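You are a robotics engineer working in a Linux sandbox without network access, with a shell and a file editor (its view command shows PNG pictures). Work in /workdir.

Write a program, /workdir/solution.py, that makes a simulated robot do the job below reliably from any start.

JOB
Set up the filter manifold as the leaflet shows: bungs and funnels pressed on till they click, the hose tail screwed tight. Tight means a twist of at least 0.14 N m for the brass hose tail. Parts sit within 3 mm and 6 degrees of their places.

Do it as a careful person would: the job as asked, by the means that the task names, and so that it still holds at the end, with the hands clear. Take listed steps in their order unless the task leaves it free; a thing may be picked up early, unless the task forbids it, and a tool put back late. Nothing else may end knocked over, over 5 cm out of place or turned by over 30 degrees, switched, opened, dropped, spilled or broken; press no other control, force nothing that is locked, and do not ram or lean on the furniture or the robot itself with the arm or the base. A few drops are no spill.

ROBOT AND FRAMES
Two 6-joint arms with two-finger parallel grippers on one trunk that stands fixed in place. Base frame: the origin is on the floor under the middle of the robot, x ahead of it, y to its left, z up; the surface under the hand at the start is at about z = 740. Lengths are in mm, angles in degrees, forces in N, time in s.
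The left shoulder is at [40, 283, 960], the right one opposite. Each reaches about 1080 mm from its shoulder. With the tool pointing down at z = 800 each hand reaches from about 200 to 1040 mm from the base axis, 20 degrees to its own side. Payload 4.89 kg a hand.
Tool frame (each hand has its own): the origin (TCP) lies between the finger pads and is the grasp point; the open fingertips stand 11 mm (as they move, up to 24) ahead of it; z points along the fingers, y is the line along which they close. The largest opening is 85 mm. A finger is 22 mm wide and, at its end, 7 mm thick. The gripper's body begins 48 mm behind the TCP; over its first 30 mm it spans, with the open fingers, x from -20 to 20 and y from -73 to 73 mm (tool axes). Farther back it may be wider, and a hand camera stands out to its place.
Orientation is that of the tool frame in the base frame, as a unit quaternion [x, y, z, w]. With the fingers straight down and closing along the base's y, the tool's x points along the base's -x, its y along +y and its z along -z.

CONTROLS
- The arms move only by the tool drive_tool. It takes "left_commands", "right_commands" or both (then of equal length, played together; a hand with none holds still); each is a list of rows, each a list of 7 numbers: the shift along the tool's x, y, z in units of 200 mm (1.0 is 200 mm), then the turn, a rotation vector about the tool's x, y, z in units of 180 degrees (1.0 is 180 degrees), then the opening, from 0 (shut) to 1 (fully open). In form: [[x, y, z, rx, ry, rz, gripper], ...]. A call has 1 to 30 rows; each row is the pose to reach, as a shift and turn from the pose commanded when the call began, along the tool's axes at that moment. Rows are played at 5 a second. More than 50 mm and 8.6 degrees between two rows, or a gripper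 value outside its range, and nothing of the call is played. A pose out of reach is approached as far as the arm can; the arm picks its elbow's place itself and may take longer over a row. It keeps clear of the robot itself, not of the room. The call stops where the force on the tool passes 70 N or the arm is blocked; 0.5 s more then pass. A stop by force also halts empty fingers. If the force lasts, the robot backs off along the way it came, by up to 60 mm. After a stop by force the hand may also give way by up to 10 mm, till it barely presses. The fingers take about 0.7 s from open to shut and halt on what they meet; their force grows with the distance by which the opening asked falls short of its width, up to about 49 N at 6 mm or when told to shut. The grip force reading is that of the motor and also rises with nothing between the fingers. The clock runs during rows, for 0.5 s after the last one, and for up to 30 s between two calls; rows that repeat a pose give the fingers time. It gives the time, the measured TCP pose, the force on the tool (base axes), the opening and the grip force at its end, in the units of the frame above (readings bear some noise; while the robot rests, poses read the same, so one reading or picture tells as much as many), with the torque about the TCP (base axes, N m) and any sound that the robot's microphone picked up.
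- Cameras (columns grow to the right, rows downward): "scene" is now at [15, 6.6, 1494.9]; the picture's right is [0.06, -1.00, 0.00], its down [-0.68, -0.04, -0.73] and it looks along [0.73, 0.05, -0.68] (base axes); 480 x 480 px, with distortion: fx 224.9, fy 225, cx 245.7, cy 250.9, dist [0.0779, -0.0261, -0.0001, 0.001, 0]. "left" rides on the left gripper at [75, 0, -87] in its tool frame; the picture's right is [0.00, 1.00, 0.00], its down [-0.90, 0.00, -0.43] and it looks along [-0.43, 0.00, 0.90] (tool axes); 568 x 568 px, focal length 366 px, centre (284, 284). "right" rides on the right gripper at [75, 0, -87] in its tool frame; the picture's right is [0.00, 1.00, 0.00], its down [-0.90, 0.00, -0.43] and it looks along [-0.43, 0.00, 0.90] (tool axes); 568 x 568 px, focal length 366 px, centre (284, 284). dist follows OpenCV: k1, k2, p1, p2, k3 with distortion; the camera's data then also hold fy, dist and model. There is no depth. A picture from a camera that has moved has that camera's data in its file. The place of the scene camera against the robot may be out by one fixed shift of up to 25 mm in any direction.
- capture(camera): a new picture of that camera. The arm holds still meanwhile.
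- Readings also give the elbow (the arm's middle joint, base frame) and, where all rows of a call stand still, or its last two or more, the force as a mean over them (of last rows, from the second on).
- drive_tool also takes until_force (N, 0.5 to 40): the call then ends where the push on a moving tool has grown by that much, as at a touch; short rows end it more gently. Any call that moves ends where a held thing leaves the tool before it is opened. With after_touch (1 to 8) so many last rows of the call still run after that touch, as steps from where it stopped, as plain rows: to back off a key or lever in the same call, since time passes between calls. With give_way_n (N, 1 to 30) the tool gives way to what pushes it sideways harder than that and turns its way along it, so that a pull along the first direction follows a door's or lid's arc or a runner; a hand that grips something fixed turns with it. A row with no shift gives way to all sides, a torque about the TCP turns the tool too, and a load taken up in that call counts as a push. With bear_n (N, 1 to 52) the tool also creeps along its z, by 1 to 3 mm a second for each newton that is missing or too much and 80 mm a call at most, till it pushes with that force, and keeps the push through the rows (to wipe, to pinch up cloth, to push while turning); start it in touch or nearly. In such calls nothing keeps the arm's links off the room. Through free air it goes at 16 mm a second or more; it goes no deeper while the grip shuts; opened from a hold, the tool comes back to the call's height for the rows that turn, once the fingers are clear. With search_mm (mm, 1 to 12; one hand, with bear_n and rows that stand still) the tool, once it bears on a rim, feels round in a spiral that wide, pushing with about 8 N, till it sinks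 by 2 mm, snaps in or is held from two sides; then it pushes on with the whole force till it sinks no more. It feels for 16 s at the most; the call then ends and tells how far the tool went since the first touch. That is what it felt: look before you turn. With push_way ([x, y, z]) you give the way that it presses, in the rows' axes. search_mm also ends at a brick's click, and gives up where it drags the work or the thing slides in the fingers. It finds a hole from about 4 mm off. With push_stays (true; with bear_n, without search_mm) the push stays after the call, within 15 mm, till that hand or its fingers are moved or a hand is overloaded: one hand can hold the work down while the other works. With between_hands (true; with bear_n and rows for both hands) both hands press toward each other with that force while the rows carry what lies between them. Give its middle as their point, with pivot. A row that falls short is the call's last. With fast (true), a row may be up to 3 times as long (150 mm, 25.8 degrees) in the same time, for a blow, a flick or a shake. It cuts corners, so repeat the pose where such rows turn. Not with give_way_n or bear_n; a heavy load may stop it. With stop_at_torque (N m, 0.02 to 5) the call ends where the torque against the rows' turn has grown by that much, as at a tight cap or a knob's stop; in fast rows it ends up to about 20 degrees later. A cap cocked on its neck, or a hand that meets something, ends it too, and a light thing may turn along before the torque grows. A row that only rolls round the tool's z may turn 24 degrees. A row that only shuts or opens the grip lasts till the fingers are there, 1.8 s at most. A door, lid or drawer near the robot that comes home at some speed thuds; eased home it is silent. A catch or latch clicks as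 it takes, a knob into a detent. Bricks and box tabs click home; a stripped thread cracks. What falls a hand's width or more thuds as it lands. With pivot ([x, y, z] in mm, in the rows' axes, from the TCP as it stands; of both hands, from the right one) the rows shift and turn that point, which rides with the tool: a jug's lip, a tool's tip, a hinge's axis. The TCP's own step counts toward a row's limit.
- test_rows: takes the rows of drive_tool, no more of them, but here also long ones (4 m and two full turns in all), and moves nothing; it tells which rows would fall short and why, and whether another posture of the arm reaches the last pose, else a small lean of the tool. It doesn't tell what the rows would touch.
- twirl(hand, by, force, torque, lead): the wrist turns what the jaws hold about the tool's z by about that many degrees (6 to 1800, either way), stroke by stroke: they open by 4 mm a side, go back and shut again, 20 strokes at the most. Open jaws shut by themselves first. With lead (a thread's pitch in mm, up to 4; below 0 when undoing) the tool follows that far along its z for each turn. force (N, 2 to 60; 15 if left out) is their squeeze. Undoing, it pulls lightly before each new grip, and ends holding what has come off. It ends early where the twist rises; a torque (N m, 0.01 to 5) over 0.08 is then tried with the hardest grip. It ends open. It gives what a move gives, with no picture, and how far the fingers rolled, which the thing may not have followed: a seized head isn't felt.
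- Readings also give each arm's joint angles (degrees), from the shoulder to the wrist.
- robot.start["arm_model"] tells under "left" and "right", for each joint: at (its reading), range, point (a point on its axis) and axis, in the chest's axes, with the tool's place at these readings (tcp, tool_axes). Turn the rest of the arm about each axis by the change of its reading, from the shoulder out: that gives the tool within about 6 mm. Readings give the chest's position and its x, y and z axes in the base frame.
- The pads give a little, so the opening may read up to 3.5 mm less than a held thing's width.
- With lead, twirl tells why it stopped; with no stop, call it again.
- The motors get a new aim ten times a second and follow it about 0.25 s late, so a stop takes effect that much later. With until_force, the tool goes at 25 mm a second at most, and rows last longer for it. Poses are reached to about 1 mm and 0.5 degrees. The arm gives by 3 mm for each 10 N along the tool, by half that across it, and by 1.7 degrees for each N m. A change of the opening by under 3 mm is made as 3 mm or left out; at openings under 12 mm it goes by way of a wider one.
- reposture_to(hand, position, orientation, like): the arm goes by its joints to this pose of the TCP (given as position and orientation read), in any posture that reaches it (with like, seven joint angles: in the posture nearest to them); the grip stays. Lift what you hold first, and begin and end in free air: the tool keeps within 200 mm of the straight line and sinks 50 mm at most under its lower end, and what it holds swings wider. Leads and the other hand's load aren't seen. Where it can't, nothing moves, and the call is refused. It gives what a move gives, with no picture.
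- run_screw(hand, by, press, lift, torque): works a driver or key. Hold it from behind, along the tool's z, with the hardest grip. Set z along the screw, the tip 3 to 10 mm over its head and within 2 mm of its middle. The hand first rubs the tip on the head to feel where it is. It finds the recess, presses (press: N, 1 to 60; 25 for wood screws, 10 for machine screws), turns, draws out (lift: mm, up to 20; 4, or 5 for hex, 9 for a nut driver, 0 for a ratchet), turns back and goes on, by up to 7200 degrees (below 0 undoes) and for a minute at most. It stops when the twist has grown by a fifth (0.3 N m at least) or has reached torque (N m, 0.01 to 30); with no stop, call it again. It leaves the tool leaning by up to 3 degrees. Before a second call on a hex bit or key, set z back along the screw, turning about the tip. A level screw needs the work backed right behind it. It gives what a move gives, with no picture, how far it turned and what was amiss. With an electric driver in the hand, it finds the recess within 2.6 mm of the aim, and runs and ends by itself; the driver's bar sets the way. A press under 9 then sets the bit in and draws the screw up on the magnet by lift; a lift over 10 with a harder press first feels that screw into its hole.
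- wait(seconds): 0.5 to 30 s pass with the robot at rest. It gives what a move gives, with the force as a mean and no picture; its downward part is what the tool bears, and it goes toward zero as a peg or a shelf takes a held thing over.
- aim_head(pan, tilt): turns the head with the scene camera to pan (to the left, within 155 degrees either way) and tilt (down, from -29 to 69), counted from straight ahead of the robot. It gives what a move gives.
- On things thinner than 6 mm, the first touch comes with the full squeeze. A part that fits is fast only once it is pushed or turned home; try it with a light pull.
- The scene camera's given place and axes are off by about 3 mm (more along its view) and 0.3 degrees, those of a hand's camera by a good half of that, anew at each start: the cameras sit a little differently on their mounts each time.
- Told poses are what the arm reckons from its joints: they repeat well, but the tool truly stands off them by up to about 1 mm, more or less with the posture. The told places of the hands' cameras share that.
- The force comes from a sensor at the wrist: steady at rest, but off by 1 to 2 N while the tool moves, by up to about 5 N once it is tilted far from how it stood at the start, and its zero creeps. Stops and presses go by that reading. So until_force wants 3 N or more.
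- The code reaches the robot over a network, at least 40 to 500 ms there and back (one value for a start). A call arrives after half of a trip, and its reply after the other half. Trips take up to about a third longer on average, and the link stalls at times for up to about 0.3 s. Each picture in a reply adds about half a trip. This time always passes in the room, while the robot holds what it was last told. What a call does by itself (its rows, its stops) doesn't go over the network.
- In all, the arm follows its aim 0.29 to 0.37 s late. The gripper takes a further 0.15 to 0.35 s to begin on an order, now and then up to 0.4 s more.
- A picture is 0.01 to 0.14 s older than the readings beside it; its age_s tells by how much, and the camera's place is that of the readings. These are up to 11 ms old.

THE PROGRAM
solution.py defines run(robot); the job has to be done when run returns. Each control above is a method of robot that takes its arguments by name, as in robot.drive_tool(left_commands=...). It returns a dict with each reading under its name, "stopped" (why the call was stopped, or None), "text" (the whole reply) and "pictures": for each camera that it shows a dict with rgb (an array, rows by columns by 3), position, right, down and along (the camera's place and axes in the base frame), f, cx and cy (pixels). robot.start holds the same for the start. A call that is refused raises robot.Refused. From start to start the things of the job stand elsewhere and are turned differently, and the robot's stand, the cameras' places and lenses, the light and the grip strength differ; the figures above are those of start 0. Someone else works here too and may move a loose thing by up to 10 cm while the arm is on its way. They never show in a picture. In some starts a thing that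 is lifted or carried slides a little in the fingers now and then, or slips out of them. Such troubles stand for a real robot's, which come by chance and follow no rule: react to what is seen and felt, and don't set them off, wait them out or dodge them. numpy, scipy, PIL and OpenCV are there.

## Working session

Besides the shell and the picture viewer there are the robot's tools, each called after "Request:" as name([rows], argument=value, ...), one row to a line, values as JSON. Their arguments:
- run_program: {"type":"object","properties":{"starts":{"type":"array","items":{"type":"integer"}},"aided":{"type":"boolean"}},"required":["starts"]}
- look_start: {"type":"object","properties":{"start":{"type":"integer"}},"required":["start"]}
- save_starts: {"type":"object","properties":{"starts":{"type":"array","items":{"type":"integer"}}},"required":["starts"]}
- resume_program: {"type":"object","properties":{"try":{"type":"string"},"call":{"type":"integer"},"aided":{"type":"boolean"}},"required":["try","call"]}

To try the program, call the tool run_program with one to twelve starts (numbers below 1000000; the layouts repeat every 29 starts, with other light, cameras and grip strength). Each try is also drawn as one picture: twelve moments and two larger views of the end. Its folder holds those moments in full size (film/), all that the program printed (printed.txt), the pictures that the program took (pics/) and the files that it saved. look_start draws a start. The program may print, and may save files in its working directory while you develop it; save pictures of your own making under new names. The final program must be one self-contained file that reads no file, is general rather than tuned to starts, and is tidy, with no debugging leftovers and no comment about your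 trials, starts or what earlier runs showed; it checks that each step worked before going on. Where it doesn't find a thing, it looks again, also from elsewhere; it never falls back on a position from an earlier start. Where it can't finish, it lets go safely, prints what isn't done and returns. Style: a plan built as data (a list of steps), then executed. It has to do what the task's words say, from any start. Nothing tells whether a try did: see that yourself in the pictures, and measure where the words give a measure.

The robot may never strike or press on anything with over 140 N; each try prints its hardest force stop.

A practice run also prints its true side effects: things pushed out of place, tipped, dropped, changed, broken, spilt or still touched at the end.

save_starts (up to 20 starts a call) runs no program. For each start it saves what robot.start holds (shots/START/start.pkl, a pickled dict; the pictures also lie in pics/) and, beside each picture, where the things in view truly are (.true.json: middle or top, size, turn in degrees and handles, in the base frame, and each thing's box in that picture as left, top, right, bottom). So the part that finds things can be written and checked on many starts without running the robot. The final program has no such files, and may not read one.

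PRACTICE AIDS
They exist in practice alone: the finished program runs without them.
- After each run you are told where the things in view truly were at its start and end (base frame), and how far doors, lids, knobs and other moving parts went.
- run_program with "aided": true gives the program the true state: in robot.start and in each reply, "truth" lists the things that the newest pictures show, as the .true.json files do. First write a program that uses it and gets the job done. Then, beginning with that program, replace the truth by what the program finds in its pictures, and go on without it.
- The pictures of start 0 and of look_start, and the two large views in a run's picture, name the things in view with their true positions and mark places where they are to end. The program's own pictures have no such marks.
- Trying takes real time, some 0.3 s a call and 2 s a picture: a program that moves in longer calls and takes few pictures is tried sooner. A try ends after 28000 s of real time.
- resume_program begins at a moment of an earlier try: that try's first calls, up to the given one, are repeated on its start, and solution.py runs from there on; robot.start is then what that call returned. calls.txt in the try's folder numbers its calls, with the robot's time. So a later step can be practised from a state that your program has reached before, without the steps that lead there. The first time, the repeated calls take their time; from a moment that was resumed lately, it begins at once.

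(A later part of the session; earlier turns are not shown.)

```bash
cd /workdir && ls && wc -l src/*.py && cat build.sh && cat src/a_geometry.py src/b_shapes.py
```

```text
build.sh
dev
pics
runs
shots
solution.py
src
start0
tmp
  165 src/a_geometry.py
  267 src/b_shapes.py
  196 src/c_vision.py
  241 src/d_finding.py
  131 src/e_bench.py
  251 src/f_planning.py
  161 src/g_arm.py
  402 src/h_job.py
 1814 total
#!/bin/bash
cd /workdir; cat src/*.py "$@" > solution.py; python3 -m pyflakes solution.py 2>/dev/null; python3 -c "import ast;ast.parse(open('solution.py').read())"; wc -l solution.py
"""Sets up the filter manifold: hose tail, bungs, bases, support discs, funnels and lids.

Lengths are in mm, angles in degrees, forces in N. A tool pose is the 6-vector
(x, y, z, yaw, lean to x, lean to y); the leans are zero with the fingers straight down.
"""
from contextlib import suppress
from dataclasses import dataclass, field
from functools import cached_property
from itertools import product

import cv2
import numpy as np
from scipy.sparse.csgraph import dijkstra
from scipy.spatial.transform import Rotation

TABLE = 740.0
UP = np.array([0.0, 0.0, 1.0])


class Trouble(Exception):
    """A step did not work out and may be tried again."""


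class GivingUp(Exception):
    """A step cannot be done."""


# ---------------------------------------------------------------- geometry

def unit(v):
    return v / np.maximum(np.linalg.norm(v, axis=-1, keepdims=True), 1e-9)


def wrap(angle):
    return (angle + 180.0) % 360.0 - 180.0


def heading(angle):
    angle = np.radians(angle)
    return np.stack([np.cos(angle), np.sin(angle), np.zeros_like(angle)], -1)


def bearing(v):
    return np.degrees(np.arctan2(v[..., 1], v[..., 0]))


def angle_between(a, b):
    return np.degrees(np.arccos(np.clip(np.sum(a * b, -1), -1, 1)))


def elevation_of(v):
    return 90.0 - angle_between(unit(v), UP)


def turn(rotation_vector):
    return Rotation.from_rotvec(rotation_vector, degrees=True).as_matrix()


def cross_axes(axis):
    """Two unit vectors square to an axis; the first one is level."""
    first = np.cross(UP, axis) if abs(axis[2]) < 0.999 else np.cross(axis, [1.0, 0.0, 0.0])
    first = unit(first)
    return first, np.cross(axis, first)


def tool_axes(pose):
    """Rotation matrices (columns: the tool's x, y, z) of one pose or many."""
    pose = np.asarray(pose, float)
    flat = pose.reshape(-1, 6)
    ahead = heading(flat[:, 3])
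    upright = np.stack([-ahead, np.cross(UP, ahead), np.broadcast_to(-UP, ahead.shape)], -1)
    return (turn(flat[:, [5, 4, 3]] * [1, -1, 0]) @ upright).reshape(pose.shape[:-1] + (3, 3))


def pose_of(position, axes):
    flat = axes.reshape(-1, 3, 3)
    lean = unit(flat[:, :, 2] * [1, 1, 0]) * angle_between(flat[:, :, 2], -UP)[:, None]
    upright = turn(np.cross(UP, lean)) @ flat
    angles = np.c_[bearing(-upright[:, :, 0]), lean[:, :2]].reshape(axes.shape[:-2] + (3,))
    return np.concatenate([np.broadcast_to(position, angles.shape), angles], -1)


def shifted(pose, by):
    by = np.asarray(by, float)
    return pose + np.concatenate([by, np.zeros_like(by)], -1)


def backed(pose, distance):
    """The pose drawn back along its own fingers."""
    return shifted(pose, -distance * tool_axes(pose)[..., 2])


def lean_of(pose):
    return np.hypot(pose[..., 4], pose[..., 5])


# ---------------------------------------------------------------- the arms

SIDE = {"left": 1.0, "right": -1.0}
UPPER_ARM, FOREARM, WRIST_OFFSET, WRIST_LINK, HAND_LENGTH = 425.0, 392.0, 133.5, 100.0, 242.0
CAMERA_PLACE = np.array([75.0, 0.0, -87.0])
OPEN = 85.0


def shoulder(hand):
    return np.array([60.0, 420.0 * SIDE[hand], 960.0])


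def posture(hand, poses):
    """Inverse kinematics with the elbow up, for many poses at once."""
    axes = tool_axes(poses)
    x, z = axes[..., 0], axes[..., 2]
    wrist = poses[..., :3] - HAND_LENGTH * z
    out = wrist - shoulder(hand)
    radius = np.maximum(np.hypot(out[..., 0], out[..., 1]), WRIST_OFFSET + 1)
    swing = bearing(out) + SIDE[hand] * np.degrees(np.arcsin(WRIST_OFFSET / radius))
    ahead = heading(swing)
    across = np.cross(UP, ahead)
    link = unit(np.cross(z, across))
    knuckle = wrist - WRIST_LINK * link
    run = np.sum((knuckle - shoulder(hand)) * ahead, -1)
    rise = knuckle[..., 2] - shoulder(hand)[2]
    span = np.hypot(run, rise)
    lift = np.arctan2(rise, run) + np.arccos(
        np.clip((span ** 2 + UPPER_ARM ** 2 - FOREARM ** 2) / (2 * span * UPPER_ARM), -1, 1))
    elbow = shoulder(hand) + UPPER_ARM * (ahead * np.cos(lift)[..., None] + UP * np.sin(lift)[..., None])
    roll = np.degrees(np.arctan2(np.sum(np.cross(x, -link) * z, -1), np.sum(-link * x, -1)))
    spare = np.minimum.reduce([UPPER_ARM + FOREARM - 3.0 - span, run - 230.0, 3.0 * (171.0 - np.abs(roll)),
                               200.0 * (0.85 - np.abs(np.sum(z * across, -1)))])
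    return dict(spare=spare, swing=swing, roll=roll, wrist=wrist, knuckle=knuckle, elbow=elbow,
                outward=SIDE[hand] * across, axes=axes)


def fingertip(opening):
    """How far the fingertips stand ahead of the TCP."""
    return np.interp(opening, [16, 29, 41, 52, 65, 75, 85], [24.2, 23.4, 22.1, 20.3, 17.4, 14.5, 11.0])


def hand_balls(opening):
    """The gripper as balls (x, y, z, radius) in the tool frame."""
    tip, half = fingertip(opening), opening / 2
    knee = np.array([np.interp(opening, [0, 85], [54, 66]), np.interp(opening, [0, 85], [-62, -86])])
    heel = np.array([half + 21.0, tip - 50.0])
    balls = [(81, 0, -98, 21), (58, 0, -112, 9), (-42, 0, -101, 26), (0, 0, -78, 30), (0, 0, -120, 40),
             (0, 0, -160, 40), (0, 0, -205, 40), (0, 0, -265, 46)]
    for s in (-1, 1):
        balls += [(x, s * (half + 3.7), tip - 3.5, 3.9) for x in (-7.5, 0, 7.5)]
        balls += [(x, s * (half + 7.0), tip - back, 7.0) for x in (-4.5, 4.5) for back in (13, 23, 33)]
        for share in (0.0, 0.5, 1.0):
            y, z = heel + share * (knee - heel)
            balls += [(x, s * y, z, 11.5) for x in (-8, 8)]
        balls.append((0, s * 30.0, -80, 20))
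    return np.array(balls, float)


def hand_bars(opening):
    """The gripper as its camera sees it: bars (from (y, z), to (y, z), thickness, width) in the tool frame."""
    tip, half = fingertip(opening), opening / 2
    knee = (np.interp(opening, [0, 85], [56, 68]), np.interp(opening, [0, 85], [-62, -88]))
    finger = [((half + 3.8, tip - 38), (half + 3.8, tip + 0.3), 8.4, 22.6),
              ((half + 10, tip - 40), (half + 10, tip - 6), 9, 15),
              ((half + 1, tip - 48), (half + 31, tip - 45), 17, 27),
              ((13, -81), (half + 9, tip - 43), 15, 39), (knee, (half + 25, tip - 46), 15, 24)]
    return [((-30, -70), (30, -70), 44, 26)] + [((s * a[0], a[1]), (s * b[0], b[1]), thickness, width)
                                                for s in (-1, 1) for a, b, thickness, width in finger]


# ---------------------------------------------------------------- shapes

@dataclass(frozen=True)
class Round:
    """A solid of revolution about its own z, which starts at its foot."""
    outline: tuple        # (height, radius) from the foot up
    bore: tuple = ()      # the same for a hole along its axis
    rings: tuple = ()     # further circles that show as lines
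    nut: float = 0.0      # hexagonal up to this height, with corners on the x axis
    plain: bool = False   # so white all over that only its silhouette shows

    @property
    def length(self):
        return self.outline[-1][0]

    @property
    def bound(self):
        return np.hypot(self.length / 2, max(r for _, r in self.outline)), np.array([0, 0, self.length / 2])

    def holds(self, q):
        off_axis = np.hypot(q[..., 0], q[..., 1])
        if self.nut:
            off_flat = np.radians(bearing(q) % 60.0 - 30.0)
            off_axis = np.where(q[..., 2] < self.nut, off_axis * np.cos(off_flat) / np.cos(np.pi / 6), off_axis)
        inside = (q[..., 2] > 0.05) & (q[..., 2] < self.length - 0.05) & (off_axis < radius_at(self.outline, q[..., 2]) - 0.1)
        return inside & (off_axis > radius_at(self.bore, q[..., 2]) + 0.1) if self.bore else inside

    def edges(self, eye, spacing):
        """Points and tangents of the circles and of the outline seen from the eye."""
        found = []
        for height, radius in self.outline + self.bore + self.rings:
            if self.nut and height <= self.nut and radius == self.outline[0][1]:
                corners = radius * heading(np.arange(0.0, 361.0, 60.0)) + height * UP
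                found += [segment(a, b, spacing) for a, b in zip(corners, corners[1:])]
                found += [segment(a, a + self.nut * UP, spacing) for a in corners[1:] if height == 0]
            else:
                out = heading(np.linspace(0, 360, max(8, int(2 * np.pi * radius / spacing)), endpoint=False))
                points = radius * out + height * UP
                shown = ~(self.plain & self.holds(points + 2 * unit(points - eye)))
                found.append((points[shown], np.cross(UP, out[shown])))
        for (h0, r0), (h1, r1) in zip(self.outline, self.outline[1:]):
            if h1 - h0 > 2 and h1 > self.nut:
                grazing = (r0 + (r1 - r0) / (h1 - h0) * (eye[2] - h0)) / max(np.hypot(eye[0], eye[1]), 1e-3)
                if abs(grazing) < 1:
                    for out in heading(bearing(eye) + np.degrees(np.arccos(grazing)) * np.array([-1, 1])):
                        found.append(segment(r0 * out + h0 * UP, r1 * out + h1 * UP, spacing))
        return found

    def hulls(self):
        """Convex pieces that make up the solid."""
        pieces = []
        for (h0, r0), (h1, r1) in zip(self.outline, self.outline[1:]):
            if h1 > h0:
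                out = heading(np.arange(0.0, 360.0, 60.0 if h1 <= self.nut else 15.0))
                pieces.append(np.vstack([r0 * out + h0 * UP, r1 * out + h1 * UP]))
        return pieces

    def distance(self, q):
        off_axis, nearest = np.hypot(q[..., 0], q[..., 1]), np.inf
        for (h0, r0), (h1, r1) in zip(self.outline, self.outline[1:]):
            if h1 > h0:
                wide = off_axis - np.interp(q[..., 2], (h0, h1), (r0, r1))
                high = np.abs(q[..., 2] - (h0 + h1) / 2) - (h1 - h0) / 2
                nearest = np.minimum(nearest, np.hypot(np.maximum(wide, 0), np.maximum(high, 0))
                                     + np.minimum(np.maximum(wide, high), 0))
        return nearest


@dataclass(frozen=True)
class Box:
    """A box that stands on the origin of its own frame."""
    size: tuple

    @property
    def bound(self):
        return np.linalg.norm(self.size) / 2, UP * self.size[2] / 2

    def holds(self, q):
        return np.all(np.abs(q - self.bound[1]) < np.array(self.size) / 2 - 0.1, -1)

    def edges(self, eye, spacing):
        corners = self.hulls()[0]
        return [segment(corners[i], corners[i | bit], spacing) for i in range(8) for bit in (1, 2, 4) if not i & bit]

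    def hulls(self):
        return [(np.array(list(np.ndindex(2, 2, 2))) - [0.5, 0.5, 0.0]) * self.size]

    def distance(self, q):
        over = np.abs(q - self.bound[1]) - np.array(self.size) / 2
        return np.linalg.norm(np.maximum(over, 0), axis=-1) + np.minimum(over.max(-1), 0)


def radius_at(profile, height):
    heights, radii = np.array(profile, float).T
    return np.interp(height, heights + 1e-4 * np.arange(len(heights)), radii, -1.0, -1.0)


def segment(a, b, spacing):
    count = max(1, int(np.linalg.norm(b - a) / spacing))
    share = (np.arange(count)[:, None] + 1.0) / (count + 1)
    return a + share * (b - a), np.tile(unit(b - a), (count, 1))


@dataclass(eq=False)
class Body:
    """A shape at a place. The columns of axes are the shape's own x, y and z."""
    shape: object
    origin: np.ndarray
    axes: np.ndarray = field(default_factory=lambda: np.eye(3))

    @property
    def axis(self):
        return self.axes[:, 2]

    @property
    def middle(self):
        return self.to_world(self.shape.bound[1])

    def to_world(self, q):
        return q @ self.axes.T + self.origin

    def to_own(self, p):
        return (p - self.origin) @ self.axes

    def moved(self, shift, rotation=np.eye(3), pivot=np.zeros(3)):
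        return Body(self.shape, pivot + rotation @ (self.origin - pivot) + shift, rotation @ self.axes)

    def spun(self, angle):
        """The body turned about its own axis."""
        return Body(self.shape, self.origin, self.axes @ turn(angle * UP))

    def in_tool(self, pose):
        return self.moved(-pose[:3]).moved(0.0, tool_axes(pose).T)

    def from_tool(self, pose):
        return self.moved(pose[:3], tool_axes(pose))

    def hides(self, points, eye):
        """Which of the points lie behind this body as seen from the eye."""
        reach = self.shape.bound[0]
        way = unit(eye - points)
        nearest = np.sum((self.middle - points) * way, -1)
        passing = np.linalg.norm(points + nearest[:, None] * way - self.middle, axis=-1)
        close = np.flatnonzero((passing < reach) & (nearest > -reach))
        steps = np.maximum(nearest[close, None] - reach, 0.6) + np.linspace(0, 2 * reach, 70)
        steps = np.minimum(steps, np.linalg.norm(eye - points[close], axis=-1, keepdims=True))
        hidden = np.zeros(len(points), bool)
        hidden[close] = self.shape.holds(self.to_own(points[close, None] + steps[..., None] * way[close, None])).any(1)
        return hidden


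def hand_bodies(opening):
    bodies = []
    for start, end, thickness, width in hand_bars(opening):
        start, end = np.append(0.0, start), np.append(0.0, end)
        x, z = np.array([1.0, 0.0, 0.0]), unit(end - start)
        box = Box((width, thickness, np.linalg.norm(end - start)))
        bodies.append(Body(box, start, np.stack([x, np.cross(z, x), z], 1)))
    return bodies


# ---------------------------------------------------------------- the parts

CUP = Round(((0, 12.0), (13, 18.5), (36, 18.5)), rings=((36, 14.4),))
CUP_PLACES, CUP_RIM = (-105.0, 0.0, 105.0), 78.0
STUD, STUD_PLACE = Round(((0, 5.0), (10, 5.0))), 185.4
TUBE, END_BLOCK, FOOT = Round(((0, 15.0), (330, 15.0))), Box((24.4, 39, 42.4)), Box((26, 120, 6))
RACK, RACK_SEAT = Box((212, 132, 25)), 31.0
LEAFLET_FOOTPRINT, LEAFLET_FACE, LEAFLET_LEAN = Box((190, 422, 1)), Box((4, 430, 320)), 24.0

STEEP = tuple(range(-35, 36, 5))
ASLANT = tuple(sign * angle for angle in (40, 45, *range(50, 181, 10)) for sign in (-1, 1))


@dataclass(frozen=True)
class Hold:
    """A way to grip a part, with the pads closing across its axis."""
    height: float             # where on the axis, from the foot
    width: float
    bite: float               # how far the fingertips reach past that point
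    angles: tuple             # between the fingers and the axis; 0 is from straight above
    floor: float = -np.inf    # the height on the part that the fingertips stay above
    shut: float = 0.0         # the opening asked for while it is held
    corner: float = 0.0       # how far that point lies from the middle of the pads, toward their lower corners


@dataclass(frozen=True)
class Kind:
    name: str
    colour: str
    shape: Round
    rests: tuple              # elevations of its axis in which it can lie on the table
    rights: float             # let go at this elevation, it falls upright
    places: tuple             # where along the manifold it is fitted
    seat: float               # height of its foot over the table when fitted
    entry: float              # how far it goes into or over its seat
    holds: tuple              # the first one is for fitting it, the others are for turning it over
    pressing: Hold = None     # how the fingertips press it till it clicks


TAIL = Kind(
    "hose tail", "amber",
    Round(((0, 13.2), (14, 13.2), (14, 4.8), (19, 4.8), (19, 5.9), (34, 5.7), (40, 4.6)), rings=((40, 2.8),), nut=14),
    rests=(90, 0, -12), rights=68, places=(STUD_PLACE,), seat=48, entry=8.4,
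    holds=(Hold(7, 22.5, 4.5, (0,)), Hold(31, 11, 3.8, tuple(a for a in STEEP + ASLANT if abs(a) <= 120)),
           Hold(28, 11, 1, tuple(a for a in ASLANT if abs(a) <= 70))))
BUNG = Kind(
    "bung", "red",
    Round(((0, 12), (1.5, 13.9), (12, 13.9), (12, 18.1), (25, 18.1), (26, 17.2)), ((0, 5.3), (24.4, 5.3), (26, 6.9))),
    rests=(90, -90, 20, 0), rights=70, places=CUP_PLACES, seat=66, entry=12,
    holds=(Hold(19, 36, 6, STEEP[1:-1], floor=13, shut=32), Hold(19, 36, 6, ASLANT, shut=32)),
    pressing=Hold(26, 12, 0, STEEP, floor=26))
BASE = Kind(
    "filter base", "blue",
    Round(((0, 4.8), (24, 4.8), (24, 11.5), (32, 26), (42, 26), (42, 21.5), (49, 21.5), (50, 20.6)),
          ((30, 6.3), (48.4, 6.3), (50, 7.9))),
    rests=(90, -90, 34, 0), rights=90, places=CUP_PLACES, seat=68, entry=24,
    holds=(Hold(37, 52, 11, STEEP), Hold(37, 52, 11, ASLANT)))
DISC = Kind(
    "support disc", "white",
    Round(((0, 6), (6, 6), (6, 20.9), (11, 20.9)), plain=True),
    rests=(90, -90, 68), rights=11, places=CUP_PLACES, seat=112, entry=6,
    holds=(Hold(8.5, 42, 4, STEEP, floor=-1), Hold(8.5, 42, 2, ASLANT), Hold(6.2, 42, 2.5, (-130, 130), corner=8.5)))
FUNNEL = Kind(
    "funnel", "amber",
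    Round(((0, 25.9), (68, 27.9)), ((0, 23), (1, 22), (68, 24.7)), rings=((35, 27), (56, 27.6))),
    rests=(90, -90, 1.7), rights=75, places=CUP_PLACES, seat=110, entry=13,
    holds=(Hold(50, 55, 14, STEEP), Hold(40, 54, 14, ASLANT), Hold(36, 54, 5, ASLANT)),
    pressing=Hold(68, 46, 0, STEEP, floor=68))
LID = Kind(
    "lid", "white",
    Round(((0, 22), (2, 24), (7.8, 24), (7.8, 28.5), (10, 28.5), (10, 8), (26, 8))),
    rests=(90, -90, -52), rights=40, places=CUP_PLACES, seat=171, entry=7,
    holds=(Hold(18, 16, 6, STEEP, floor=11), Hold(9, 57, 2, ASLANT)))
KINDS = (TAIL, BUNG, BASE, DISC, FUNNEL, LID)
SEATS = [(kind, place) for kind in KINDS for place in kind.places]


@dataclass(eq=False)
class Part:
    kind: Kind
    body: Body
    score: float = 1.0        # how well it matched the picture in which it was found
    detail: float = 0.0       # pixels to the millimetre in the closest look at it
    propped: bool = False     # it does not simply rest on the table


def resting(shape, place, elevation, azimuth, floor=TABLE):
    """The shape at rest on the floor, its middle over the place and its axis raised by the elevation."""
    axes = turn(azimuth * UP) @ turn([0, 90.0 - elevation, 0])
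    body = Body(shape, np.zeros(3), axes)
    lowest = min(body.to_world(piece)[:, 2].min() for piece in shape.hulls())
    if shape.nut and abs(elevation) < 45:
        lowest *= np.cos(np.pi / 6)
    return body.moved(np.array([place[0] - body.middle[0], place[1] - body.middle[1], floor - lowest]))


def manifold_bodies(frame, fitted=()):
    """The pieces of the manifold and the parts on it; the middle cup is over the frame's origin, x toward the stud."""
    def piece(shape, u, z=0.0, axes=np.eye(3)):
        return Body(shape, frame.to_world(np.array([u, 0.0, z])), frame.axes @ axes)

    return ([piece(CUP, u, CUP_RIM - CUP.length) for u in CUP_PLACES] + [piece(TUBE, -148.0, 27.3, turn([0, 90, 0]))]
            + [piece(shape, u, z) for u in (-152.0, STUD_PLACE) for shape, z in ((END_BLOCK, 4.0), (FOOT, 3.0))]
            + [piece(STUD, STUD_PLACE, 46.4)] + [piece(kind.shape, place, kind.seat) for kind, place in fitted])
```

```bash
cd /workdir && cat src/c_vision.py src/d_finding.py
```

```text
# ---------------------------------------------------------------- pictures

FLAT_VIEW = 30.0


class Picture:
    """A hand camera's picture with its geometry; mount corrects the camera's told place."""

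    def __init__(self, hand, data, pose, opening, mount):
        self.hand = hand
        self.told_origin = np.asarray(data["position"], float)
        self.told_axes = np.stack([data[name] for name in ("right", "down", "along")], 1)
        self.remount(mount)
        self.focal, self.centre = data["f"], np.array([data["cx"], data["cy"]]) - 0.5
        self.rgb = np.ascontiguousarray(data["rgb"])
        if "dist" in data:
            lens = np.array([[data["f"], 0, self.centre[0]], [0, data["fy"], self.centre[1]], [0, 0, 1]])
            plain = lens.copy()
            plain[1, 1] = data["f"]
            self.rgb = cv2.undistort(self.rgb, lens, np.asarray(data["dist"], float), None, plain)
        self.size = np.array(self.rgb.shape[1::-1])
        self.smooth = cv2.GaussianBlur(self.rgb.astype(np.float32), (0, 0), 0.7)
        self.gripper = [body.from_tool(pose) for body in hand_bodies(opening)]
        self.clear = ~self.cover(self.gripper, 3)

    def remount(self, mount):
        self.origin = self.told_origin + self.told_axes @ mount[:3]
        self.axes = self.told_axes @ turn(mount[3:])

    def project(self, points):
        q = (points - self.origin) @ self.axes
        return self.centre + self.focal * q[..., :2] / np.maximum(q[..., 2:], 8.0)

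    def at_height(self, pixel, height):
        ray = self.axes @ np.append((np.asarray(pixel) - self.centre) / self.focal, 1.0)
        return self.origin + ray * (height - self.origin[2]) / min(ray[2], -0.05)

    def scale(self, point):
        """Pixels to the millimetre at a point."""
        return self.focal / max((point - self.origin) @ self.axes[:, 2], 8.0)

    def steepness(self, point):
        """The angle at which the camera looks down on a point."""
        return elevation_of(self.origin - point)

    def frames(self, pixels, border=2):
        return np.all((pixels > border) & (pixels < self.size - 1 - border), -1)

    def shows(self, points):
        """Which points lie in the picture and clear of the fingers."""
        pixels = self.project(points)
        column, row = np.moveaxis(np.clip(pixels.round(), 0, self.size - 1).astype(int), -1, 0)
        return self.frames(pixels) & self.clear[row, column]

    def cover(self, bodies, grow=0, corner=(0, 0), zoom=1.0, size=None):
        """The mask of the pixels that the bodies cover, in the picture or in a zoomed window of it."""
        mask = np.zeros(self.size[::-1] if size is None else (size, size), np.uint8)
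        for body in bodies:
            for piece in body.shape.hulls():
                points = np.clip((self.project(body.to_world(piece)) - corner) * zoom, -2e4, 2e4)
                cv2.fillConvexPoly(mask, cv2.convexHull((points * 16).astype(np.int32)), 1, shift=4)
        return grown(mask, grow) if grow else mask > 0

    @cached_property
    def colours(self):
        """A mask for each colour of part, with the glare that washes it out filled in."""
        plain = self.smooth[self.clear & (np.ptp(self.smooth, axis=2) < 0.3 * self.smooth.max(2))]
        cast = plain.mean(0) / plain.mean() if len(plain) else np.ones(3)
        balanced = np.where(self.smooth.min(2, keepdims=True) > 235, self.smooth, self.smooth / cast)
        hue, saturation, value = cv2.split(cv2.cvtColor(balanced.astype(np.float32) / 255, cv2.COLOR_RGB2HSV))
        near = self.scale(self.at_height(self.centre * [1, 0.6], TABLE + 25))
        masks = {"white": (saturation < 0.25) & (value > 0.45) & self.clear}
        for colour, middle, spread in (("red", 2, 17), ("amber", 43, 23), ("blue", 218, 24)):
            tinted = (np.abs(wrap(hue - middle)) < spread) & self.clear
            strong = tinted & (saturation > 0.42) & (value > 0.12)
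            mask = strong | tinted & (saturation > 0.13) & (value > 0.75) & grown(strong, 14 * near + 1)
            masks[colour] = mask | ~grown(~grown(mask, 6 * near + 1), 6 * near + 1) & (value > 0.85) & self.clear
        return masks


def sample(image, pixels):
    return cv2.remap(image, pixels.astype(np.float32), None, cv2.INTER_LINEAR, borderMode=cv2.BORDER_REPLICATE)


def grown(mask, by):
    return cv2.distanceTransform((mask == 0).astype(np.uint8), cv2.DIST_L2, 5) <= by + 0.3


# ---------------------------------------------------------------- fitting shapes to edges

@dataclass
class Fit:
    change: np.ndarray        # shift and rotation vector about the pivot
    pivot: np.ndarray
    support: float            # share of the visible outline that lies on edges
    count: int                # visible outline points
    weight: np.ndarray        # what the picture tells about the change (inverse covariance)

    def applied(self, body):
        return body.moved(self.change[:3], turn(self.change[3:]), self.pivot)


def freedoms(shifts=(), turns=()):
    """Columns: the ways a fit may move a body, each as long as its expected error."""
    return np.array([np.append(v, np.zeros(3)) for v in shifts] + [np.append(np.zeros(3), v) for v in turns]).T


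def on_table(spread, swing=0.0):
    return freedoms(spread * np.eye(3)[:2], [swing * UP] if swing else [])


def visible_edges(picture, bodies, others):
    """Points on the bodies' edges that the picture shows, with their pixels and normals there."""
    points, tangents = [], []
    for body in bodies:
        spacing = max(4.0 / picture.scale(body.middle), 1.3)
        for q, way in body.shape.edges(body.to_own(picture.origin), spacing):
            points.append(body.to_world(q))
            tangents.append(way @ body.axes.T)
    points, tangents = np.vstack(points), np.vstack(tangents)
    keep = np.flatnonzero(picture.frames(picture.project(points), 4))
    for body in [*bodies, *others, *picture.gripper]:
        keep = keep[~body.hides(points[keep], picture.origin)]
    points, pixels = points[keep], picture.project(points[keep])
    along = unit(picture.project(points + 0.1 * tangents[keep]) - pixels)
    return points, pixels, along[:, ::-1] * [1, -1]


def edge_peaks(picture, pixels, normals, reach):
    """Offsets along the normals at which the picture has edges, and how sure each is (0 to 1)."""
    offsets = np.arange(-reach - 2.0, reach + 2.1, 0.5)
    spots = pixels[:, None] + offsets[:, None] * normals[:, None]
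    left, middle, right = (sample(picture.smooth, spots + side * normals[:, None, ::-1] * [1, -1]) for side in (-1, 0, 1))
    level, slant, offsets = (left + 2 * middle + right) / 8, (right - left)[:, 2:-2] / 2, offsets[2:-2]
    strength = np.linalg.norm(level[:, 4:] - level[:, :-4], axis=-1) - 0.7 * np.linalg.norm(slant, axis=-1)
    strength = np.maximum(strength, 0).astype(np.float32)
    strongest = cv2.dilate(strength, np.ones((1, 13), np.uint8))[:, 1:-1]
    before, here, after = strength[:, :-2], strength[:, 1:-1], strength[:, 2:]
    peak = (here > before) & (here >= after) & (here > 0.35 * strongest)
    places = offsets[1:-1] + 0.25 * (after - before) / np.maximum(2 * here - before - after, 1e-3) * peak
    sure = peak * here ** 2 / (here ** 2 + 5.0 ** 2)
    best = np.argsort(-sure, 1)[:, :7]
    return np.take_along_axis(places, best, 1), np.take_along_axis(sure, best, 1)


def fit(picture, bodies, free, others=(), search=4.0, pivot=None):
    """Moves the bodies together, within their freedoms, until their edges lie on the picture's."""
    pivot = bodies[0].middle if pivot is None else pivot
    result = Fit(np.zeros(6), pivot, 0.0, 0, np.zeros((6, 6)))
    amounts = np.zeros(free.shape[1])
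    wide = float(np.clip(search * picture.scale(pivot), 3.0, 24.0))
    for reach, widths in ((wide, (2.0, 1.5, 1.5)), (5.0, (2.0, 1.5, 1.2, 1.0)), (3.0, (1.0, 0.8, 0.7, 0.7))):
        points, pixels, normals = visible_edges(picture, [result.applied(b) for b in bodies], others)
        if len(points) < 12:
            return Fit(np.zeros(6), pivot, 0.0, len(points), np.zeros((6, 6)))
        places, sure = edge_peaks(picture, pixels, normals, round(reach))
        push = np.stack([np.sum((picture.project(points + 0.1 * way) - pixels) * normals, 1) / 0.1
                         for way in np.eye(3)], 1)
        effect = np.c_[push, np.radians(np.cross(points - pivot - result.change[:3], push))]
        rates = effect @ free
        step = coarse_step(rates, places, sure, reach) if reach == wide else np.zeros(len(amounts))
        for width in widths:
            misses = places - (rates @ step)[:, None]
            belief = sure * np.exp(-0.5 * (misses / width) ** 2)
            total = belief.sum(1)
            trust = total / (total + 0.15) / (3 * width) ** 2
            wanted = (belief * places).sum(1) / np.maximum(total, 1e-9)
            step = np.linalg.solve(rates.T * trust @ rates + np.eye(len(step)), rates.T * trust @ wanted - amounts)
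        amounts = amounts + step
        result = Fit(free @ amounts, pivot, float(belief.max(1).mean()), len(points), effect.T * trust @ effect)
    return result


def coarse_step(rates, places, sure, reach):
    """The best step found by a search that narrows down on the best ones of a cloud of steps."""
    offsets = np.arange(-2 * reach, 2 * reach + 0.6, 0.5)
    misses = places[..., None] - offsets
    ways = np.linalg.svd(rates, full_matrices=False)[2]
    pixels = np.maximum(np.abs(rates @ ways.T).max(0), 1e-6)
    dice, steps = np.random.default_rng(0), np.zeros((1, len(ways)))
    for spread, width, count in ((0.6 * reach, 2.5, 700), (3.0, 1.8, 30), (1.5, 1.3, 20)):
        cloud = dice.normal(size=(count, 1, len(ways))) * np.minimum(spread / pixels, spread / reach * 2) @ ways
        steps = np.vstack([steps, *(steps + cloud)])
        worth = (sure[..., None] * np.exp(-0.5 * (misses / width) ** 2)).max(1)
        cells = np.clip(np.rint(2 * (rates @ steps.T + 2 * reach)).astype(int), 0, len(offsets) - 1)
        steps = steps[np.argsort(0.01 * np.sum(steps ** 2, 1) - np.take_along_axis(worth, cells, 1).mean(0))[:12]]
    return steps[0]


def best_fit(picture, guesses, free, others=(), search=4.0):
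    """The guess that fits best, where it fits, and its support; the first guess is given the benefit of the doubt."""
    fits = [fit(picture, [guess], free(guess), others, search) for guess in guesses]
    best = np.argmax([found.support + 0.04 * (found is fits[0]) for found in fits])
    return fits[best].applied(guesses[best]), fits[best].support


# ---------------------------------------------------------------- finding things

def rest_freedoms(picture, body, spread):
    """How a part at rest can be out of its believed place; a flat view tells little about its distance."""
    away = heading(bearing(body.middle - picture.origin))
    trust = min(picture.steepness(body.middle) / 45, 1.0) ** 4
    turns = [8 * UP] * int(abs(body.axis[2]) < 0.99) + [8 * body.axis] * bool(body.shape.nut)
    return freedoms([spread * trust * away, spread * np.cross(UP, away), (1.2 - 0.8 * trust) * UP], turns)


def loose_freedoms(body):
    """How a part that stands on something, maybe askew, can be out of its believed place."""
    turns = [*cross_axes(body.axis)] + [2 * body.axis] * bool(body.shape.nut)
    return freedoms(np.diag([2.0, 2.0, 2.5]), 4 * np.array(turns))


def spins(bodies):
    """The bodies; one with a nut comes at three turns about its axis."""
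    return [body.spun(angle) for body in bodies for angle in ((0, -20, 20) if body.shape.nut else (0,))]


def rest_guesses(kind, place, floor):
    """The ways in which a part of this kind may rest at a place, the upright one first."""
    for elevation in kind.rests if floor == TABLE else kind.rests[:1]:
        if abs(elevation) < 90:
            azimuths = np.arange(0.0, 360.0, 15.0)
        else:
            azimuths = np.arange(0.0, 60.0, 15.0) if kind.shape.nut else [0.0]
        for azimuth in azimuths:
            yield resting(kind.shape, place, elevation, azimuth, floor)


def match_outline(picture, patch, seen, kind, floor):
    """The rest of this kind whose silhouette best covers a patch of colour, and the overlap (0 to 1)."""
    rows, columns = np.nonzero(patch)
    middle = np.array([columns.mean(), rows.mean()])
    place = picture.at_height(middle, floor + kind.shape.length / 2)
    radius = kind.shape.bound[0] * picture.scale(place)
    if not 0.25 * radius ** 2 < len(rows) < 12 * radius ** 2 or not in_work_area(place):
        return None, 0.0
    zoom, size = min(1.0, 20 / radius), 64
    half = int(max(np.ptp(columns), np.ptp(rows)) * zoom / 2) + size // 2
    warp = np.c_[np.eye(2) * zoom, half - middle * zoom]
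    patch, seen = (cv2.warpAffine(m.astype(np.float32), warp, (2 * half, 2 * half)) for m in (patch, seen))
    best = None, 0.0
    for body in rest_guesses(kind, place, floor):
        corner = picture.project(body.middle) - size / 2 / zoom
        inside = picture.cover([body], 0, corner, zoom, size)
        rim = grown(inside, 4) & ~inside
        covered, showing, spilt = (cv2.matchTemplate(a, b.astype(np.float32), cv2.TM_CCORR)
                                   for a, b in ((patch, inside), (seen, inside), (patch, rim)))
        overlap = covered / (np.maximum(showing, 0.85 * inside.sum()) + 1.5 * spilt + 1)
        overlap -= 0.03 * (body.axis[2] < 0.99 and kind not in (FUNNEL, TAIL))
        row, column = np.unravel_index(np.argmax(overlap), overlap.shape)
        if overlap[row, column] > best[1]:
            pixel = middle + (np.array([column, row]) + size / 2 - half) / zoom
            best = body.moved(picture.at_height(pixel, body.middle[2]) - body.middle), float(overlap[row, column])
        if best[1] > 0.86 and body.axis[2] > 0.99 and kind in (BUNG, BASE, LID, DISC):
            break
    return best


def refine(picture, kind, body, others, spread):
    """Fits a resting part to the picture, trying the rests that look much the same too; gives it with its support."""
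    azimuth = bearing(body.axis)
    rests = [resting(kind.shape, body.middle, elevation, azimuth + half) for elevation in kind.rests
             for half in ((0, 180) if abs(elevation) < 90 else (0,))]
    guesses = [body] + [rest for rest in rests if not 15 < angle_between(rest.axis, body.axis) < 175
                        and angle_between(rest.axis, body.axis) > 5 and abs(rest.middle[2] - body.middle[2]) < 5]
    body, support = best_fit(picture, spins(guesses), lambda guess: rest_freedoms(picture, guess, spread), others, spread)
    nearest = min(guesses, key=lambda guess: abs(guess.axis[2] - body.axis[2]))
    return body.moved((nearest.middle[2] - body.middle[2]) * UP), support


def outlines(mask):
    return cv2.findContours(mask.astype(np.uint8), cv2.RETR_LIST, cv2.CHAIN_APPROX_SIMPLE)[0]


def white_outlines(picture, seen):
    """Oval patches of a disc's or lid's size that are lighter than their surroundings at some level."""
    light, ovals = picture.smooth.min(2) * seen, []
    for level in np.arange(80, 254, 7):
        for outline in outlines(cv2.morphologyEx((light > level).astype(np.uint8), cv2.MORPH_CLOSE, np.ones((3, 3)))):
            area = -cv2.contourArea(outline, True)
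            if area > 250 and len(outline) > 8:
                centre, diameters, _ = cv2.fitEllipse(outline)
                longest = max(diameters) / picture.scale(picture.at_height(centre, TABLE + 25))
                fill = area / cv2.contourArea(cv2.convexHull(outline))
                if 34 < longest < 75 and min(diameters) > 0.45 * max(diameters) and fill > 0.87:
                    ovals.append((fill, np.array(centre), min(diameters), outline))
    kept = []
    for _, centre, diameter, outline in sorted(ovals, key=lambda oval: -oval[0]):
        if all(np.linalg.norm(centre - other) > diameter / 2 for other, _ in kept):
            kept.append((centre, outline))
    return [outline for _, outline in kept]


def spot(picture, known, rack):
    """The loose parts in a picture; known bodies are in the way and are not reported."""
    sightings = []
    seen = picture.clear & ~picture.cover(known, 2)
    for colour in ("amber", "red", "blue", "white"):
        for outline in white_outlines(picture, seen) if colour == "white" else outlines(picture.colours[colour] & seen):
            patch = cv2.drawContours(np.zeros(seen.shape, np.uint8), [outline], 0, 1, -1) > 0
            place = picture.at_height(outline.mean((0, 1)), TABLE + RACK_SEAT)
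            racked = rack is not None and rack.shape.distance(rack.to_own(place)) < 12
            while cv2.contourArea(outline, True) < 0 and (patch & seen).sum() > 120:
                candidates = []
                for kind in (kind for kind in KINDS if kind.colour == colour):
                    floor = TABLE + RACK_SEAT * (racked and kind is DISC)
                    body, overlap = match_outline(picture, patch & seen, seen, kind, floor)
                    if overlap > 0.55:
                        body, support = refine(picture, kind, body, known, 4.0)
                        candidates.append(Part(kind, body, (overlap + support) / 2, picture.scale(body.middle)))
                best = max(candidates, key=lambda sighting: sighting.score, default=None)
                if best is None or best.score < 0.55:
                    break
                sightings.append(best)
                seen &= ~picture.cover([best.body], 3)
    return sightings


WORK_AREA = np.array([[400.0, -560.0], [1260.0, 780.0]])


def in_work_area(place):
    return np.all((place[:2] > WORK_AREA[0]) & (place[:2] < WORK_AREA[1]))


def plan_grid(height, step):
    """Places on a level plane over the work area; rows run along x and columns along y."""
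    x, y = (np.arange(low, high, step) for low, high in WORK_AREA.T)
    return np.stack(np.broadcast_arrays(x[:, None], y, height), -1)


def plan_view(picture, places):
    return sample(picture.smooth, picture.project(places)).mean(2), picture.shows(places)


def rim_map(pictures, height, radii, step):
    """How much each place of a level plane looks like the middle of circles with these radii."""
    places = plan_grid(TABLE + height, step)
    offset = np.moveaxis(np.mgrid[-22:23, -22:23] * step, 0, -1)
    ring = sum(np.exp(-0.5 * (np.linalg.norm(offset, axis=-1) - radius) ** 2) for radius in radii)
    kernel = ring / ring.sum() * np.exp(2j * np.radians(bearing(offset)))
    rims = np.zeros(places.shape[:2], np.float32)
    for picture in pictures:
        grey, shown = plan_view(picture, places)
        slope = cv2.Sobel(grey, -1, 0, 1) + 1j * cv2.Sobel(grey, -1, 1, 0)
        lines = shown * slope ** 2 / (np.abs(slope) ** 2 + 40.0 ** 2)
        rims = np.maximum(rims, sum(cv2.filter2D(part(lines), -1, part(kernel)) for part in (np.real, np.imag)))
    return cv2.GaussianBlur(cv2.dilate(rims.astype(np.float32), np.ones((5, 5), np.uint8)), (0, 0), 1.0)


def top_circles(fitted, place):
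    """The height and the radii of the topmost wide circles at a place of the manifold."""
    shape, foot = CUP, CUP_RIM - CUP.length
    for kind in (kind for kind in KINDS if (kind, place) in fitted):
        shape, foot = kind.shape, kind.seat
    height = max(h for h, radius in shape.outline if radius > 15)
    return foot + height, {radius for h, radius in shape.outline + shape.bore + shape.rings if h == height and radius > 10}


def find_manifold(pictures, fitted):
    """The manifold's frame, from three rims in a row; None if it is not in the pictures."""
    step, rows = 1.5, []
    places = plan_grid(TABLE, step)
    rims = [rim_map(pictures, *top_circles(fitted, place), step) for place in CUP_PLACES]
    for yaw in np.arange(0.0, 360.0, 1.5):
        three = np.stack([np.roll(rim, np.rint(-heading(yaw)[:2] * place / step).astype(int), (0, 1))
                          for rim, place in zip(rims, CUP_PLACES)])
        three = three.sum(0) + three.min(0)
        rows.append((three.max(), yaw, places[np.unravel_index(np.argmax(three), three.shape)]))
    best, tried = (0.33, None), []
    for _, yaw, place in sorted(rows, key=lambda row: -row[0]):
        if len(tried) < 3 and all(np.linalg.norm(place - other) > 15 for other in tried):
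            tried.append(place)
            for angle in (end + off for end in (0.0, 180.0) for off in (-1.5, 0.0, 1.5)):
                frame = Body(None, place, turn((yaw + angle) * UP))
                bodies = manifold_bodies(frame, fitted)
                middles = np.array([body.middle for body in bodies])
                picture = max(pictures, key=lambda p: p.shows(middles).sum() - np.linalg.norm(p.origin - place) / 1e3)
                found = fit(picture, bodies, freedoms(np.diag([5.0, 5.0, 2.0]), [UP]), search=7.0, pivot=place)
                found.change[2] = 0.0
                best = max(best, (found.support, found.applied(frame)), key=lambda pair: pair[0])
    return best[1]


def calibrate(pictures, frame):
    """The camera's shift and turn on its mount, and the manifold's frame, from views of the manifold."""
    mount = np.zeros(6)
    slack = np.diag(np.array([0.4, 0.4, 0.4, 0.06, 0.06, 0.06]) ** 2)
    expected = np.array([2.0, 2.0, 2.0, 0.2, 0.2, 0.2, 10.0, 10.0, 3.0])
    for _ in range(2):
        pivot = frame.origin + 50 * UP
        normal, right = np.diag(expected ** -2), -np.append(mount, np.zeros(3)) / expected ** 2
        for picture in pictures:
            picture.remount(mount)
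            found = fit(picture, manifold_bodies(frame), freedoms(4 * np.eye(3), 2 * np.eye(3)), search=7, pivot=pivot)
            if found.support > 0.35:
                effect = np.zeros((6, 9))
                effect[:3, :3] = effect[3:, 3:6] = -picture.axes
                effect[:3, 3:6] = -np.radians(np.cross(picture.axes.T, pivot - picture.origin)).T
                effect[[0, 1, 5], [6, 7, 8]] = 1.0
                weight = np.linalg.solve(np.eye(6) + found.weight @ slack, found.weight)
                normal, right = normal + effect.T @ weight @ effect, right + effect.T @ weight @ found.change
        step = np.linalg.solve(normal, right)
        mount, frame = mount + step[:6], frame.moved(np.append(step[6:8], 0.0), turn(step[8] * UP), pivot)
    return mount, frame


def light_map(pictures, height, step=4.0):
    """Places on a level plane, and how far (0 to 1) all pictures agree that they are lighter than the table."""
    places = plan_grid(height, step)
    light = np.full(places.shape[:2], np.nan, np.float32)
    for picture in pictures:
        grey, shown = plan_view(picture, places)
        if shown.sum() > 1000:
            table = np.percentile(grey[shown], 25) + 1.0
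            light = np.fmin(light, np.where(shown, np.clip((grey / table - 1.3) / 0.5, 0, 1), np.nan))
    return places, np.nan_to_num(light, nan=0.5).astype(np.float32)


def find_light_patch(pictures, shape, height, yaws, open_back=False):
    """The box whose footprint best matches a light patch on the dark table, or None."""
    places, light = light_map(pictures, TABLE + height)
    offsets = np.stack(np.meshgrid(*[np.arange(-70, 71) * 4.0] * 2, [0.0], indexing="ij"), -1)[:, :, 0]
    best = 0.4, None
    for yaw in yaws:
        own = offsets @ turn(yaw * UP)
        outside = (np.abs(own[..., :2]) - np.array(shape.size[:2]) / 2).max(-1)
        near = (np.abs(outside) < 24) & ((own[..., 0] < 0) | (not open_back))
        inner, outer = near & (outside < 0), near & (outside >= 0)
        kernel = (inner / inner.sum() - outer / outer.sum()).astype(np.float32)
        match = cv2.filter2D(light - 0.5, -1, kernel, borderType=cv2.BORDER_CONSTANT)
        if match.max() > best[0]:
            place = places[np.unravel_index(np.argmax(match), match.shape)]
            best = match.max(), Body(shape, place - height * UP, turn(yaw * UP))
    return best[1]
```

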